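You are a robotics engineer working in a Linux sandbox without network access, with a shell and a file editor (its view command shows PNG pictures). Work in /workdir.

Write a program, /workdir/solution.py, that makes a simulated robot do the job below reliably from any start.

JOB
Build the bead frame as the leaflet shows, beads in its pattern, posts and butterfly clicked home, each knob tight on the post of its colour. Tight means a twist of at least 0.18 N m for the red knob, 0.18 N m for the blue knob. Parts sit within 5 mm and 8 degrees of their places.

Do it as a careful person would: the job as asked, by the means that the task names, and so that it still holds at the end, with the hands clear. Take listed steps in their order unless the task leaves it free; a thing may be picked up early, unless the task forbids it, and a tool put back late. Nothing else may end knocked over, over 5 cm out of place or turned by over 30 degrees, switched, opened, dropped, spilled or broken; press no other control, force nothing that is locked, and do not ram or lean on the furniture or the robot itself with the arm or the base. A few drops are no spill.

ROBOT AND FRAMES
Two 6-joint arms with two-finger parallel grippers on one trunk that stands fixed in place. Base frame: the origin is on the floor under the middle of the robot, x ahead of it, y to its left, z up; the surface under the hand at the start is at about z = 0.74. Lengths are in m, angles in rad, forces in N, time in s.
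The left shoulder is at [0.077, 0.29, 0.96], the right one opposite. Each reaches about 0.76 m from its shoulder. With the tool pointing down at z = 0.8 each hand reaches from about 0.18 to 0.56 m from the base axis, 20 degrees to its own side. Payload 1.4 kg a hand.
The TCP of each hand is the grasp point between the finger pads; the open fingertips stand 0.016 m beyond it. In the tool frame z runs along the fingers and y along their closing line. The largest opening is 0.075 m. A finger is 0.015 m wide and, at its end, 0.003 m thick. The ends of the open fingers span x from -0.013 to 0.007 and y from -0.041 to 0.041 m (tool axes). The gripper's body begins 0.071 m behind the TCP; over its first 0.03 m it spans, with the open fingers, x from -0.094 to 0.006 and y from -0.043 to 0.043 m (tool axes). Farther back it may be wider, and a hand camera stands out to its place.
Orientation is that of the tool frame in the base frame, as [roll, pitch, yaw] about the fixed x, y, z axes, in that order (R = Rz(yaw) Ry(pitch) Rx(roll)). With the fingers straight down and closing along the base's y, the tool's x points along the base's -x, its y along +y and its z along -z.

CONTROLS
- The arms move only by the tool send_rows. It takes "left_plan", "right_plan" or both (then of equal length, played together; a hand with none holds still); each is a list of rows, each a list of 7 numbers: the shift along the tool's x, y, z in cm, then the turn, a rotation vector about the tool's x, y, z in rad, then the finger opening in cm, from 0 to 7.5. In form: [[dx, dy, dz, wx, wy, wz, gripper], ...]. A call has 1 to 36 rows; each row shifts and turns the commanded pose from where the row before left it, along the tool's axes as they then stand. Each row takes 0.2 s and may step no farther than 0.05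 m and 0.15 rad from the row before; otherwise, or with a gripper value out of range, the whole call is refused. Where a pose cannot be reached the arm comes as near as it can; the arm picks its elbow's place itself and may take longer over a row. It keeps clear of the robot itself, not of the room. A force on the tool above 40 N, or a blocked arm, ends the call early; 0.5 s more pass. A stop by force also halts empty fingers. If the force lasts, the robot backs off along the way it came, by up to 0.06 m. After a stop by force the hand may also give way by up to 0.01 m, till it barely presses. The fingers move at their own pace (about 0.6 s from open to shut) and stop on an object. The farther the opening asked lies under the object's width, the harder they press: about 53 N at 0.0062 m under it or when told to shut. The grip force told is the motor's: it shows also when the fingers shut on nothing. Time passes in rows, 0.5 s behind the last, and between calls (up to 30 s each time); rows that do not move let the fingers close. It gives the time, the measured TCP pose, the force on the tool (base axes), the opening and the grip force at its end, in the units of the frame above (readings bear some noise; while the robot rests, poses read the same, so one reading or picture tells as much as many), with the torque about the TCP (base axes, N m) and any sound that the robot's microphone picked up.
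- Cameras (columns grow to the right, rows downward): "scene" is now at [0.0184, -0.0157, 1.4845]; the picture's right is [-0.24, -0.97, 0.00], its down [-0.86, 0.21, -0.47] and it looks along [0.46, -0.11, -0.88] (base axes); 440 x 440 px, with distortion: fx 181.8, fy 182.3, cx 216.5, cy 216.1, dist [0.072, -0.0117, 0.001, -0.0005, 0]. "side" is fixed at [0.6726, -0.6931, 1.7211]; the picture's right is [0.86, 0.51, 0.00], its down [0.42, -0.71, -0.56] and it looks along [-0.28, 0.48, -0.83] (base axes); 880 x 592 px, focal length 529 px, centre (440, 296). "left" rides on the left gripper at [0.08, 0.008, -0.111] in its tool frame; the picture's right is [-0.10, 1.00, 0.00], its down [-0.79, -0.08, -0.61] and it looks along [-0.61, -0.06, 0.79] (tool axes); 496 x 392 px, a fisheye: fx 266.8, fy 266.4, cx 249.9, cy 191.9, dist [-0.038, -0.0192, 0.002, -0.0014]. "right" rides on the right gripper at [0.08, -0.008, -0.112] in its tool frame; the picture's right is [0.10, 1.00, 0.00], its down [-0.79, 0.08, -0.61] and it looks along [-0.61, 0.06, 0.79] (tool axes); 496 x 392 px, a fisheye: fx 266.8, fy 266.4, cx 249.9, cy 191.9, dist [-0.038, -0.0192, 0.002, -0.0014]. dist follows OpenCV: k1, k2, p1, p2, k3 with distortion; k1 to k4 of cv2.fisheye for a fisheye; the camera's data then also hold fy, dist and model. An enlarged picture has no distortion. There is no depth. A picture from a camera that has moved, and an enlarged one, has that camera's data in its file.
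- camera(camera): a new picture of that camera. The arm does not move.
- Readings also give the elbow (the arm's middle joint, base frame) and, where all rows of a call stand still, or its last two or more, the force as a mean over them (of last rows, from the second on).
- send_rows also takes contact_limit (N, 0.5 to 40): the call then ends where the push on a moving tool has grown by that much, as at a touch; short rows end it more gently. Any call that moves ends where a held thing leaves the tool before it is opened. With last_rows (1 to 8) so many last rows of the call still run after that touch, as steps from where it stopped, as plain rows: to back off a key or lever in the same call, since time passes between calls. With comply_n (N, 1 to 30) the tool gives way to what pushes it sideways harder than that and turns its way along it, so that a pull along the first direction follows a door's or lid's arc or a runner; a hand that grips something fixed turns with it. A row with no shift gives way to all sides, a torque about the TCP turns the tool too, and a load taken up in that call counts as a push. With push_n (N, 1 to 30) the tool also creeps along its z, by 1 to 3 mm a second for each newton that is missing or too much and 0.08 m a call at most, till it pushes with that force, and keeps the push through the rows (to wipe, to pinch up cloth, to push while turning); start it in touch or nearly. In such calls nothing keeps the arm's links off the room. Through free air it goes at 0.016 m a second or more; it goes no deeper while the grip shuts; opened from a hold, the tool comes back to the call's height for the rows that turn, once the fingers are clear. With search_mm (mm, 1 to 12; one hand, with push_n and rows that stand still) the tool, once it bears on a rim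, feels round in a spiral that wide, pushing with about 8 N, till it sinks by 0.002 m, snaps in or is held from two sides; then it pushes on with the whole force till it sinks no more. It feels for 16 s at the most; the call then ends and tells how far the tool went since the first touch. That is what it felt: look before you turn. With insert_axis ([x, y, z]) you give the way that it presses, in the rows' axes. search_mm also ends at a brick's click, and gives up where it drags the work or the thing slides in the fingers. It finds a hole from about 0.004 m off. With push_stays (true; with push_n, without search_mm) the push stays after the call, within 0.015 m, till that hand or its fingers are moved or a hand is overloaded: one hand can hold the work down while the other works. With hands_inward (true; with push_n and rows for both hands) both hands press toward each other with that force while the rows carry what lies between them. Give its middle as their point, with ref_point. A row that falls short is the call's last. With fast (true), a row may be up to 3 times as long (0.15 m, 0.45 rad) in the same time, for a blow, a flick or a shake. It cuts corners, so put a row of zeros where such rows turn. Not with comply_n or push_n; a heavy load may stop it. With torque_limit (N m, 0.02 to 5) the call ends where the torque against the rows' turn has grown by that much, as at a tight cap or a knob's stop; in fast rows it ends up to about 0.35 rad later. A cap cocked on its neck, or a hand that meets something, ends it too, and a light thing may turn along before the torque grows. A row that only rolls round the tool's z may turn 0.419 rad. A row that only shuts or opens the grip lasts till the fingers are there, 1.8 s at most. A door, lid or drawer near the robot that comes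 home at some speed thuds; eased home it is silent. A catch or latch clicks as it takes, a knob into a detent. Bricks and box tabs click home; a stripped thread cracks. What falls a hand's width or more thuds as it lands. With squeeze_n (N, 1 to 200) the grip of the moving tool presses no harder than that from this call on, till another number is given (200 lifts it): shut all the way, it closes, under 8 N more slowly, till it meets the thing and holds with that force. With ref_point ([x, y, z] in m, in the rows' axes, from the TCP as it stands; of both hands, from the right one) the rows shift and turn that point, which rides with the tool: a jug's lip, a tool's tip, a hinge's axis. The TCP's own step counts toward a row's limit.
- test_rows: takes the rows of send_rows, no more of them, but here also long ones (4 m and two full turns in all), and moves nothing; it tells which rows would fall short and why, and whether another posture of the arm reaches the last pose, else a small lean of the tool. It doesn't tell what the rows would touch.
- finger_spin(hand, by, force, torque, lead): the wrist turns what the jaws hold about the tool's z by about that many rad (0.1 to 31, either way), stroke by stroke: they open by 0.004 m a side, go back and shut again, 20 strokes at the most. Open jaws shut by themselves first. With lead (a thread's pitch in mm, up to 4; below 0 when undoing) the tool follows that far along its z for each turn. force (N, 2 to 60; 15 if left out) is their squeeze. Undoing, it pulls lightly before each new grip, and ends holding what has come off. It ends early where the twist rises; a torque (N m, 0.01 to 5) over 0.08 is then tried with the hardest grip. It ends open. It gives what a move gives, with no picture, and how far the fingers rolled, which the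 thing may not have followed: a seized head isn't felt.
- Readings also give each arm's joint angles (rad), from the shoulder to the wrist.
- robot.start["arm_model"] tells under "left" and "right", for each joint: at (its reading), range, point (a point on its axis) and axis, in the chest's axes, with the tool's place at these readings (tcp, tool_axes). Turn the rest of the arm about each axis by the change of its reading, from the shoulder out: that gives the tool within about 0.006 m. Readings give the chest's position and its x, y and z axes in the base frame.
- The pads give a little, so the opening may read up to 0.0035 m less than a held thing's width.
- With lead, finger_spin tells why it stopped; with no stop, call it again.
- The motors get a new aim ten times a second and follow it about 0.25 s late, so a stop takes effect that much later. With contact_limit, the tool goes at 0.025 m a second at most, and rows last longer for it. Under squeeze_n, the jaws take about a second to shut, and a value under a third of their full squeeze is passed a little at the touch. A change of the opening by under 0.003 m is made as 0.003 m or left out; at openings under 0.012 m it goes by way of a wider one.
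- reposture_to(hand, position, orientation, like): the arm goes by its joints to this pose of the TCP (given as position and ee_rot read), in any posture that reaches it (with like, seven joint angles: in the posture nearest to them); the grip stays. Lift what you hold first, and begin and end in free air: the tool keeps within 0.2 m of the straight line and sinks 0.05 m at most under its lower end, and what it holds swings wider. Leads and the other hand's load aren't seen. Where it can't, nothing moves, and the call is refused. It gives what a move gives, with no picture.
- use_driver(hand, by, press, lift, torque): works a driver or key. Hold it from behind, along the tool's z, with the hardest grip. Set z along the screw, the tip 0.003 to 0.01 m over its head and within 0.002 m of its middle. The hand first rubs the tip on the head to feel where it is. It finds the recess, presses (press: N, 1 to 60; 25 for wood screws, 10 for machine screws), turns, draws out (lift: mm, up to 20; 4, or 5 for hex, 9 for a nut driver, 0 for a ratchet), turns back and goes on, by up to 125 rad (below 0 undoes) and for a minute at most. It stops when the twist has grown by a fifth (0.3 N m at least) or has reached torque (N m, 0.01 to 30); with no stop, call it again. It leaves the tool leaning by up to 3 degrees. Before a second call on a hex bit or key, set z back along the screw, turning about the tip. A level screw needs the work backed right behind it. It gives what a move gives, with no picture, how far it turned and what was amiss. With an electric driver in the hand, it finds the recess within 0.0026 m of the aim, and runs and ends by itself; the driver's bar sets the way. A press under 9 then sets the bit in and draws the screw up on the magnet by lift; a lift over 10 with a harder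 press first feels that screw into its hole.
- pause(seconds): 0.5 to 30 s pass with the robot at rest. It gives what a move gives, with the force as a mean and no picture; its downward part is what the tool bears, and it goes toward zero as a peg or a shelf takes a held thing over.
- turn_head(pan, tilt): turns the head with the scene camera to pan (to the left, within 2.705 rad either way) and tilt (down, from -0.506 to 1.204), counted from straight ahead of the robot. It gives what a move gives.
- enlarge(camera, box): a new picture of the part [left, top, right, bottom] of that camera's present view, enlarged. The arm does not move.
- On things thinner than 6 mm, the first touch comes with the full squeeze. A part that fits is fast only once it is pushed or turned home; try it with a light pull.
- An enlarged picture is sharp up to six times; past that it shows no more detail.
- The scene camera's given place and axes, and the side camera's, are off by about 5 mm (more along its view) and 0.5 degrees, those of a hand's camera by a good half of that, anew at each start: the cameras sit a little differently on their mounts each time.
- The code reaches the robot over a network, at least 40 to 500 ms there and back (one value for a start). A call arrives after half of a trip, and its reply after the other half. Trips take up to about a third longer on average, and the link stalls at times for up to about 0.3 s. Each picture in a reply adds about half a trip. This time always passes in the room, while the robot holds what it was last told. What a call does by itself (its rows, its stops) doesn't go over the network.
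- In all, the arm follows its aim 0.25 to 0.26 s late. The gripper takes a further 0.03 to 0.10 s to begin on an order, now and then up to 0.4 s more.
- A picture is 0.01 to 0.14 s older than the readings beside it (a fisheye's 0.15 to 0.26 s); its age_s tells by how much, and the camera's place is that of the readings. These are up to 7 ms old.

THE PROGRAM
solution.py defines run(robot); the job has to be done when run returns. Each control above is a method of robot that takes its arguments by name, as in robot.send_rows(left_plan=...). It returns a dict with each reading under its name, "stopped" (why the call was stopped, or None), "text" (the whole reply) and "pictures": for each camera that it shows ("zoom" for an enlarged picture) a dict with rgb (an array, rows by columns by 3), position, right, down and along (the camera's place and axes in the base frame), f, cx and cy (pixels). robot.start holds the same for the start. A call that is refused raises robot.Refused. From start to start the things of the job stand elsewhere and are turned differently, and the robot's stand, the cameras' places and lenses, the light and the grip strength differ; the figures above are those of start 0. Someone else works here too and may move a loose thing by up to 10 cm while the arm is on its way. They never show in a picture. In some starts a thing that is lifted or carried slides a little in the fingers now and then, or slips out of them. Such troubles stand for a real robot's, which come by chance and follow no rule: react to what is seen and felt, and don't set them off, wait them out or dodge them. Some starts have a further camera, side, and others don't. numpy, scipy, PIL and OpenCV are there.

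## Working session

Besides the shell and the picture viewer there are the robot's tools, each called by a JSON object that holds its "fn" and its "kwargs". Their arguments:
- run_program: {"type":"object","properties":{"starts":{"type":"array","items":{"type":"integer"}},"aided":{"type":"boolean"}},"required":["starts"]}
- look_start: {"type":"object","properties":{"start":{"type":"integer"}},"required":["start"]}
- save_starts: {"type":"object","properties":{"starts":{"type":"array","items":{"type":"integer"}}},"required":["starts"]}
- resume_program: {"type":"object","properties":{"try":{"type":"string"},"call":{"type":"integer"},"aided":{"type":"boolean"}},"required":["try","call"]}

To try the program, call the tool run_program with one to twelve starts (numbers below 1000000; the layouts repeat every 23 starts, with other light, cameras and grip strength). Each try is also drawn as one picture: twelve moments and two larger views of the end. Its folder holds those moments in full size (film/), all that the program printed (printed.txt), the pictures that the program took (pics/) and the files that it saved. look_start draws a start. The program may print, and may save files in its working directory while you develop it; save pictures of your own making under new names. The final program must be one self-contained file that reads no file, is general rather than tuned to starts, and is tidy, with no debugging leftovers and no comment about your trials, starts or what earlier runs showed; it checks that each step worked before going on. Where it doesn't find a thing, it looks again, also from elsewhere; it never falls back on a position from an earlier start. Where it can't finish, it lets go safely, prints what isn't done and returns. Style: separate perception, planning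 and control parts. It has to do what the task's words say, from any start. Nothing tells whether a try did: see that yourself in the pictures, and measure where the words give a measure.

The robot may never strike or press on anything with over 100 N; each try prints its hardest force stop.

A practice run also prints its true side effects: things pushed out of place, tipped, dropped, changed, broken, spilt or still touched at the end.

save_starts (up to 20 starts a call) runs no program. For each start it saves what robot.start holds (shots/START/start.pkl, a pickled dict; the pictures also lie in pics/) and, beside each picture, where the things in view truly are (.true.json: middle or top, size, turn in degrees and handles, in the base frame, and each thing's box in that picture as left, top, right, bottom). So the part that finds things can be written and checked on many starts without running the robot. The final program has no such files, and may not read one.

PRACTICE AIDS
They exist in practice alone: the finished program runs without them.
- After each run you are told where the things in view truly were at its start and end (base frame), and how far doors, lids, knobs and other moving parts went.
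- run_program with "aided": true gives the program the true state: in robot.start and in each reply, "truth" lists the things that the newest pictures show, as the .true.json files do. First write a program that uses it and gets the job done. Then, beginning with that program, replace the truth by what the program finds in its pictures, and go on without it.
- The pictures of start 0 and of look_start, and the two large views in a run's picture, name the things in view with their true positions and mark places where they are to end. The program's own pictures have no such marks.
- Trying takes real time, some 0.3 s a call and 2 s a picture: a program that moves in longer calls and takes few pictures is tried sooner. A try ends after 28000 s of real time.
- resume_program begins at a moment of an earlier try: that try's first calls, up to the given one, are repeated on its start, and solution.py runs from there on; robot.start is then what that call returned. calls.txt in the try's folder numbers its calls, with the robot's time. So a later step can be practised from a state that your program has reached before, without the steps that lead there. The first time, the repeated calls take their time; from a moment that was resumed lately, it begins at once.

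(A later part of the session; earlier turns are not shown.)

```bash
cd /workdir && cat /tmp/mock1.txt | tail -40 && wc -l src/*.py
```

```text
0 OK [3, 3] site(0.28,0.01,-90) moves 5 [] 62s
1 OK [9, 8] site(0.34,0.02,90) moves 5 ['DRAG drum r0.699', '(blind base sight)'] 57s
2 OK [-4, 10] site(0.38,-0.31,-90) moves 3 [] 55s
3 OK [-15, -23] site(0.34,0.29,90) moves 10 ['(blind blue post find_again)'] 41s
4 OK [0, 21] site(0.33,-0.01,90) moves 5 ['(blind rod find_again)'] 34s
5 OK [10, 0] site(0.33,0.01,-90) moves 5 [] 38s
6 OK [3, 3] site(0.33,-0.05,-90) moves 4 [] 34s
7 FAILED at red knob [3, 8] site(0.35,-0.34,-105) moves 5 ['(blind rod check_load)', 'DRAG red knob r0.192 x6', '!no red knob is within reach. x6'] 71s
8 OK [4, -2] site(0.33,-0.34,90) moves 3 [] 42s
9 OK [-10, 8] site(0.34,0.01,-90) moves 6 ['DRAG cube r0.731'] 68s
10 OK [3, 26] site(0.29,-0.33,-90) moves 5 ['(blind red post find_again)'] 88s
   144 src/a_geometry.py
   148 src/b_parts.py
   195 src/c_robot.py
   428 src/d_vision.py
   274 src/e_survey.py
   585 src/f_planning.py
   204 src/g_control.py
   445 src/h_workshop.py
   454 src/i_job.py
  2877 total
```

```bash
cd /workdir && cat src/i_job.py
```

```text
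# ======================================================================================
# The job.
# ======================================================================================

TWIST = 0.36                             # what a knob is tightened to: twice the twist asked for, as its reading is rough
BESIDE = 0.012                           # a part that has strayed so far on its way down has missed its place


class Aim:
    """A held part on its way down to its seat. The offset is what touches have taught."""

    def __init__(self, arm, base, step, seat):
        self.arm, self.base, self.step, self.seat, self.offset = arm, base, step, seat, np.zeros(3)

    def tool(self, height):
        """The tool's pose that holds the part so far above its seat."""
        return frame(self.offset + Z * height) @ self.base.pose @ self.seat @ inverse(self.arm.load.pose)

    @property
    def miss(self):
        """From the seat to the part, at the end that goes in."""
        thing = self.arm.load.thing
        foot = thing.shape.centre * (1 - np.sign(self.seat[2, 2]))
        return apply(thing.pose, foot) - apply(self.base.pose @ self.seat, foot) - self.offset

    @property
    def wide(self):
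        """The level miss, at the worse end of a long part."""
        turn_miss = difference(self.arm.pose, self.tool(0))[5]
        return np.linalg.norm(self.miss[:2]) + abs(turn_miss) * self.arm.load.thing.shape.corners[:, 0].max()

    @property
    def height(self):
        return self.miss[2]

    def learn(self, excess):
        """The part has touched while it seemed so much too high. Pictures leave most doubt along the line of sight."""
        sight = unit((self.arm.pose @ self.arm.model.mount)[:3, 3] - apply(self.base.pose @ self.seat, Z * 0))
        self.offset = np.clip(self.offset + sight * excess / max(sight[2], 0.4), -0.008, 0.008)


class Job(Workshop):
    def __init__(self, robot):
        super().__init__(robot)
        self.steps, self.done, self.site, self.errands = [], 0, None, 3

    @property
    def mishaps(self):
        """Besides troubles and refusals: what a calculation raises when a picture gives it nothing to work on."""
        return Trouble, self.robot.Refused, ValueError, IndexError, np.linalg.LinAlgError, cv2.error

    def persist(self, action, *arguments, tries=6):
        """Does the action, recovering and beginning it again when it runs into trouble."""
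        for attempt in range(tries):
            try:
                if attempt and self.base:
                    self.recover()
                return action(*arguments)
            except self.mishaps as trouble:
                log(traceback.format_exc() * (not isinstance(trouble, Trouble)))
                print(f"Trouble: {trouble}.")
        raise Trouble("the same step has failed again and again")

    def do(self):
        self.persist(self.survey, tries=3)
        self.steps = building_steps(self.pattern)
        self.persist(self.calibrate, 6)
        self.margin = 0.02
        self.persist(self.look_again)
        self.persist(self.set_up_base)
        self.persist(self.calibrate, 3)
        for step in self.steps:
            self.persist(self.build, step)
            self.done += 1

    # ---- getting things ready ----

    def holder(self):
        return next((arm for arm in self.arms.values() if arm.load), None)

    def shift_thing(self, plan):
        if plan is None:
            raise Trouble("a thing that has to be moved is out of reach")
        self.put_down(self.take(plan), plan.end)

    def bring_nearer(self, loose, goal):
        """Moves one of the loose things to a place from which it is easier to bring to the goal."""
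        for thing in loose:
            if plan := stopover(self.models, thing, self.others(thing), self.table, goal):
                return self.shift_thing(plan)
        if not any(self.draw_nearer(thing) for thing in loose if not in_stand(thing)):
            raise Trouble(f"no {loose[0].kind} is within reach")

    def far_things(self):
        """The parts that only a rod or a post in the hand can rake nearer."""
        return [thing for thing in self.things if thing.seat is None and not in_stand(thing) and self.errands
                and beyond_fingers(self.nearest_arm(thing.centre).model, thing, self.others(thing))]

    def run_errands(self, arm):
        """Rakes such parts nearer while the hand has a tall part for it; only so many errands may go wrong."""
        for _ in range(3):
            far = [thing for thing in self.far_things() if self.nearest_arm(thing.centre) is arm]
            if not far:
                return
            self.errands -= 1
            self.check_load(arm)
            drawn = self.draw_nearer(far[0])
            self.errands += 1
            if not drawn:
                return

    def empty_hand(self):
        """Puts what is held on a free place of the table."""
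        arm = self.holder()
        if arm:
            load = arm.load
            self.check_load(arm)
            pose = resting_place(self.models, arm.hand, load, self.others(load.thing), self.table)
            if pose is None:
                raise Trouble(f"there is no place to put the {load.thing.kind}")
            self.put_down(arm, pose)

    def clear_up_doubts(self):
        """From afar a small part looks much the same on any side, so a hand's camera has the last word."""
        for thing in [thing for thing in self.things if not thing.sure and thing.seat is None and thing.shape.radius < 0.05]:
            if not self.make_sure(thing):
                self.things.remove(thing)

    def set_up_base(self):
        """Clears a place where both hands can work from above, and puts the base there."""
        self.empty_hand()
        for _ in range(4):
            self.clear_up_doubts()
            sites = building_sites(self.models, self.base, self.things, self.table)
            if not sites:
                break
            self.site, in_way = sites[0]
            if not in_way:
                return self.shift_thing(Planner(self.models, self.base, self.others(self.base)).transfer(Goal([self.site], 0.02)))
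            for thing in in_way:
                goal = next(step for step in self.steps if step.kind == thing.kind).goal(self.site)
                self.shift_thing(stopover(self.models, thing, self.others(thing), self.table, goal, [Thing("base", self.site)]))
            self.look_again()
        raise Trouble("there is no room to build in")

    def fetch(self, step):
        """Gets a part for the step into a hand that can build it in."""
        goal, arm = step.goal(self.base.pose), self.holder()
        if arm and arm.load.thing.kind == step.kind and arm.load.failures < 3 and self.check_load(arm):
            if self.end_for(arm, goal) is not None:
                return arm
        self.empty_hand()
        self.clear_up_doubts()
        if not self.loose(step.kind):
            self.look_again()
            self.clear_up_doubts()
        if not self.loose(step.kind):
            if not (found := self.search(step.kind)):
                raise Trouble(f"no {step.kind} is to be found")
            self.things.append(found)
        for _ in range(4):
            loose = sorted(self.loose(step.kind), key=lambda thing: reaches(self.models, thing.centre).min())
            plans = [plan for stick in loose if stick.shape.tall for thing in self.far_things() if (plan := errand(
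                self.models, self.nearest_arm(thing.centre).hand, stick, thing, self.others(stick, thing), goal))]
            plans = plans or [plan for thing in loose if (plan := Planner(self.models, thing, self.others(thing)).transfer(goal))]
            if plans:
                return self.take(min(plans, key=lambda plan: plan.cost))
            self.bring_nearer(loose, goal)
        raise Trouble(f"no {step.kind} can be brought to its place")

    # ---- aiming ----

    def end_for(self, arm, goal):
        load = arm.load
        return Planner(self.models, load.thing, self.others(load.thing)).best_end(arm.hand, inverse(load.pose), load.width, goal)

    def hover(self, arm, step):
        """Brings the load to above its place, and measures it and the frame."""
        for _ in range(2):
            end = self.end_for(arm, step.goal(self.base.pose))
            if end is None:
                raise Trouble(f"the {step.kind} sits too far askew in the hand")
            aim = Aim(arm, self.base, step, inverse(self.base.pose) @ end)
            self.travel(arm, arm.model.solve(self.showing(aim)))
            if self.size_up(aim) < 0.012:
                break
        return aim

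    def showing(self, aim):
        arm, tool = aim.arm, aim.tool(aim.step.depth + HOVER + 0.016)
        if aim.step.kind == "rail":
            return tool
        return showing_pose(self.room(arm), tool, arm.load, self.others(arm.load.thing), self.base.pose, self.cameras.pose("scene"))

    def size_up(self, aim):
        """Measures the load and the frame, and tells how far the load has moved in the fingers."""
        load, before = aim.arm.load, aim.arm.load.pose
        self.check_load(aim.arm)
        sighted = self.sight(aim)
        if (load.thing.kind in STAND_DEPTH or not sighted) and (also := self.head_views(load.thing)):
            self.check_load(aim.arm, also=also)
        elif not sighted:
            raise Trouble("the frame is not where it was seen")
        return stray(load.thing.shape, load.pose, before)

    def sight(self, aim, just_seen=False):
        """Measures the frame under the load. The rail hides it from the hand's camera, so the head's looks at both."""
        if aim.step.kind == "rail":
            return self.check_frame("scene", just_seen) and self.watch_load(aim.arm)
        return self.check_frame(aim.arm.hand, just_seen)

    def align(self, aim):
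        """Sinks to just above the first touch, looking and correcting on the way."""
        arm, rise = aim.arm, aim.step.depth + HOVER
        arm.creep(aim.tool(rise + 0.010), aim.tool(rise + 0.006))
        for extra in (0.002, 0.0, -0.001, -0.002):
            self.sight(aim, True)
            log('  miss', mm(np.r_[aim.miss, difference(arm.pose, aim.tool(0))[3:]]))
            if extra <= 0 and aim.wide < (0.0015 if aim.step.slide else 0.0008):
                break
            arm.creep(aim.tool(rise + extra))

    def aim_at_rod(self, aim):
        """A rod leans a little in its hole; this aims a bead at its top."""
        rod = min((thing for thing in self.things if thing.kind == "rod"),
                  key=lambda thing: np.linalg.norm(thing.centre - (self.base.pose @ aim.seat)[:3, 3]))
        foot, top = sorted(apply(rod.pose, np.outer((0, ROD_LENGTH), Z)), key=lambda point: point[2])
        pose = self.examine(aim.arm.hand, rod, spread(rod.pose, [0.0003] * 3, (0.015, 0.015, 0.001), pivot=foot + Z * ROD_DEPTH / 2))
        if pose is not None:
            aim.offset = np.clip(apply(pose @ inverse(rod.pose), top) - top, -0.004, 0.004) * (1, 1, 0)

    # ---- building in ----

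    def bear_down(self, aim, height, force=5):
        """Sinks with a light push till the part goes no farther or is at this height."""
        for _ in range(5):
            before = aim.height
            aim.arm.press(force, rows=int(np.clip((before - height) / 0.002, 4, 16)))
            log('  bear', mm(np.r_[aim.miss, 0, 0, 0]))
            if before - aim.height < 0.001 or aim.wide > BESIDE or aim.height < height + 0.002 and aim.step.slide:
                break

    def draw_out(self, aim):
        aim.arm.relax()
        aim.arm.glide(raised(aim.arm.pose, max(0.004, aim.step.depth + HOVER + 0.008 - aim.height)), step=0.008)

    def try_again(self, aim):
        """Lifts the load off and measures it anew; what touches have taught holds only if it has not slid."""
        self.draw_out(aim)
        aim.arm.glide(self.showing(aim))
        grasp = inverse(aim.arm.load.pose)
        self.size_up(aim)
        if gap(grasp, inverse(aim.arm.load.pose))[0] > 0.003:
            aim.offset = np.zeros(3)

    def plug_in(self, aim):
        """Sets a part into its hole, or over its stud, as far as a light push takes it."""
        arm, step = aim.arm, aim.step
        inside = step.short + min(0.005, (step.depth - step.short) / 2)
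        for attempt in range(4):
            self.align(aim)
            self.bear_down(aim, step.short - 0.002)
            touch = aim.height
            if touch > max(step.depth - 0.006, inside - 0.0008) and (attempt > 1 or not arm.load.thing.shape.tall):
                arm.press(8, 4)
                self.bear_down(aim, step.short - 0.002)
            if step.short + 0.003 < aim.height < step.depth - 0.006 and aim.wide < 0.005:
                self.bear_down(aim, step.short, 9)
            if aim.height < (step.depth - 0.009 if "post" in step.kind else inside) and aim.wide < BESIDE:
                return
            aim.learn(touch - step.depth + (0.002 if arm.load.thing.shape.tall else 0.0005))
            log('LEARNED', aim.offset * 1000)
            self.try_again(aim)
        raise Trouble(f"the {step.kind} does not go in")

    def thread_on(self, aim):
        """Puts a bead over its rod, and takes it down as far as the hand has room."""
        arm, step, load = aim.arm, aim.step, aim.arm.load
        for _ in range(4):
            self.aim_at_rod(aim)
            self.align(aim)
            self.bear_down(aim, step.depth - 0.016)
            if aim.height > step.depth - 0.010:
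                arm.press(6, 6)
                self.bear_down(aim, step.depth - 0.016)
            if aim.height < step.depth - 0.010 and aim.wide < BESIDE:
                break
            self.try_again(aim)
        else:
            raise Trouble(f"the {step.kind} does not go over the rod")
        planner = Planner(self.models, load.thing, self.others(load.thing))
        height = planner.descent(arm.hand, inverse(load.pose), load.width, self.base.pose @ aim.seat, step.goal(self.base.pose))[1]
        aim.offset = np.zeros(3)
        arm.glide(aim.tool(min(height, step.depth - 0.02) + 0.002), step=0.005, contact_limit=14)
        log('  release', mm(np.r_[aim.miss, 0, 0, 0]), height)

    def click_home(self, arm):
        """Pushes harder and harder till the part is heard to snap in; false if it is not, or if it gives way sideways."""
        start, snaps = arm.pose, arm.snaps
        for force in (9, 13, 17, 21, 25, 30):
            if arm.snaps > snaps or np.linalg.norm(difference(arm.pose, start)[:2]) > 0.008:
                break
            arm.brace(force - 3)
            arm.press(force)
            log('  click', force, mm(difference(arm.pose, start)))
        arm.brace(0)
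        arm.press(1)
        return arm.snaps > snaps

    def set_in(self, step):
        """Fetches a part and puts it in its place; a knob is left on the start of its thread, still in the fingers."""
        arm = self.fetch(step)
        if arm.load.thing.shape.tall:
            self.run_errands(arm)
        aim, snaps = self.hover(arm, step), arm.snaps
        try:
            (self.thread_on if step.slide else self.plug_in)(aim)
        except Trouble:
            arm.load.failures += 1
            if arm.width > arm.load.width - 0.008:
                self.draw_out(aim)
            raise
        down, step.part, arm.load = aim.height < 0.006, arm.load.thing, None
        step.part.seat = raised(aim.seat, step.short * step.kind.endswith("knob"))
        self.set_base(self.base.pose)
        if step.clicks:
            step.clicked = arm.snaps > snaps or down and self.click_home(arm)
            if not step.clicked:
                arm.relax()
        if not step.kind.endswith("knob"):
            self.let_go(arm)
        return arm

    def press_home(self, step):
        """Takes hold afresh of a part that stands in its hole, and pushes it in."""
        part = step.part
        plan = Planner(self.models, part, self.others(part)).transfer(Goal([part.pose], 0.0, slant=step.slant))
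        if plan is None:
            raise Trouble(f"there is no way to get hold of the {part.kind}")
        arm = self.grip(plan)
        step.clicked = self.click_home(arm)
        self.let_go(arm)
        if not step.clicked:
            part.failed_grasps.append(plan.grasp)
            raise Trouble(f"the {part.kind} has not clicked home")
        return arm

    def grip_knob(self, arm, knob):
        """Shuts the fingers on a knob on its stud, with the wrist wound back for a stroke."""
        arm.fingers(0.050)
        if not arm.at(knob):
            tools = about_knob(knob, np.arange(0, 360, 10) * DEG)
            tool = tools[np.argmax(arm.model.slack(arm.model.solve(tools)))]
            self.travel(arm, arm.model.solve(raised(tool, 0.03)))
            self.follow_knob(arm, knob)
            arm.creep(*between(arm.pose, stroke(arm.model, knob, arm.pose, 1)[0], 3))
        arm.glide(*stroke(arm.model, knob, arm.pose, 1)[::2], swing=0.14)
        self.follow_knob(arm, knob)
        arm.creep(stroke(arm.model, knob, arm.pose, 1)[0])
        arm.fingers(0)

    def follow_knob(self, arm, knob):
        """Measures how far down the knob has come, and where it has taken the frame."""
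        pose = self.examine(arm.hand, knob, spread(knob.pose, [0.003] * 3, (0.006, 0.006, 0.3), pivot=knob.centre))
        if pose is None:
            raise Trouble(f"the {knob.kind} is not to be seen on its stud")
        knob.seat = flat(*knob.seat[:2, 3], heading(inverse(self.base.pose) @ pose), pose[2, 3] - self.base.pose[2, 3])
        self.set_base(shift(*(pose - knob.pose)[:2, 3]) @ self.base.pose)

    def tighten(self, arm, tools, drag):
        """Turns through a stroke in small steps; true as soon as the twist has got high enough."""
        twists = [0.0]
        for tool in tools[1:]:
            twists.append(arm.glide(tool, swing=0.14)[arm.hand + "_moment"][2] - drag)
            if np.mean(twists[-2:]) > TWIST:
                break
        log('  twists', np.round(twists, 2))
        return np.mean(twists[-2:]) > TWIST

    def screw_tight(self, arm, step):
        """Turns the knob down in long strokes, and from near its seat on in small steps till it is tight."""
        knob, drags, resists = step.part, [0.08], False
        for number in range(24):
            if number or not arm.at(knob):
                self.grip_knob(arm, knob)
            height, tools = knob.seat[2, 3] - step.seat[2, 3], stroke(arm.model, knob, arm.pose, -1)[::2]
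            log('  stroke', round(height * 1000, 2), resists, drags[-1])
            if height > 0.0035 and not resists:
                push = {"push_n": 3} if height > step.short - 0.002 else {}
                reply = arm.glide(*tools, swing=0.14, torque_limit=0.4, **push)
                drags.append(reply[arm.hand + "_moment"][2])
                resists = bool(reply["stopped"]) or drags[-1] > 0.28
            elif self.tighten(arm, tools, np.clip(np.median(drags), 0.04, 0.15)):
                arm.fingers(0.050)
                self.back_away(arm, 0.03)
                knob.seat = frame(step.seat[:3, 3], knob.seat[:3, :3])
                return
            else:
                resists = False
        raise Trouble(f"the {knob.kind} does not get tight")

    def reclaim(self, step):
        """After a mishap with a part that was let go in its place: it counts as loose again if it turns up elsewhere."""
        step.setbacks += 1
        strays = find_kind(self.view_from_above(), step.kind, 1, self.things, self.table, fallen=True)
        found = next((thing for thing in strays if self.make_sure(thing)), None) or step.setbacks == 2 and self.search(step.kind)
        if found:
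            self.things = self.others(step.part) + [found]
            step.part, step.clicked, step.setbacks = None, False, 0

    def build(self, step):
        """Does one step of the leaflet, or what is left of it after a mishap."""
        if step.part:
            self.reclaim(step)
        elif step is self.steps[0] and stray(self.base.shape, self.base.pose, self.site) > 0.03:
            self.set_up_base()
        arm = self.nearest_arm(step.part.centre) if step.part else self.set_in(step)
        if step.kind.endswith("knob"):
            self.screw_tight(arm, step)
        if step.clicks and not step.clicked:
            arm = self.press_home(step)
        self.inspect(arm, step)

    def inspect(self, arm, step):
        """Looks whether the part, now let go, sits in its place."""
        part = step.part
        for _ in self.viewpoints(arm, part, 3):
            if self.check_frame(arm.hand) and self.find_again(arm, part):
                off = part.centre - apply(self.base.pose @ step.seat, part.shape.centre)
                log('RESULT', part.kind, mm(np.r_[off, 0, 0, 0]))
                self.set_base(self.base.pose)
                sight = unit(part.centre - self.cameras.pose(arm.hand)[:3, 3])
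                if np.linalg.norm(off - 0.5 * sight * (off @ sight)) < 0.005:
                    return
        raise Trouble(f"the {part.kind} is not in its place")

    def wind_up(self):
        """Leaves the hands empty and clear, and says what is left to do."""
        for action in [self.empty_hand] + [functools.partial(self.park, arm) for arm in self.arms.values()]:
            try:
                action()
            except self.mishaps as trouble:
                print(f"Trouble: {trouble}.")
        left = [step.kind for step in self.steps[self.done:]] if self.steps else ["everything"]
        print("Not built in: " + ", ".join(left) + "." if left else "The bead frame is built.")


def run(robot):
    job = Job(robot)
    try:
        job.do()
    except Trouble as trouble:
        print(f"Giving up: {trouble}.")
    job.wind_up()
```

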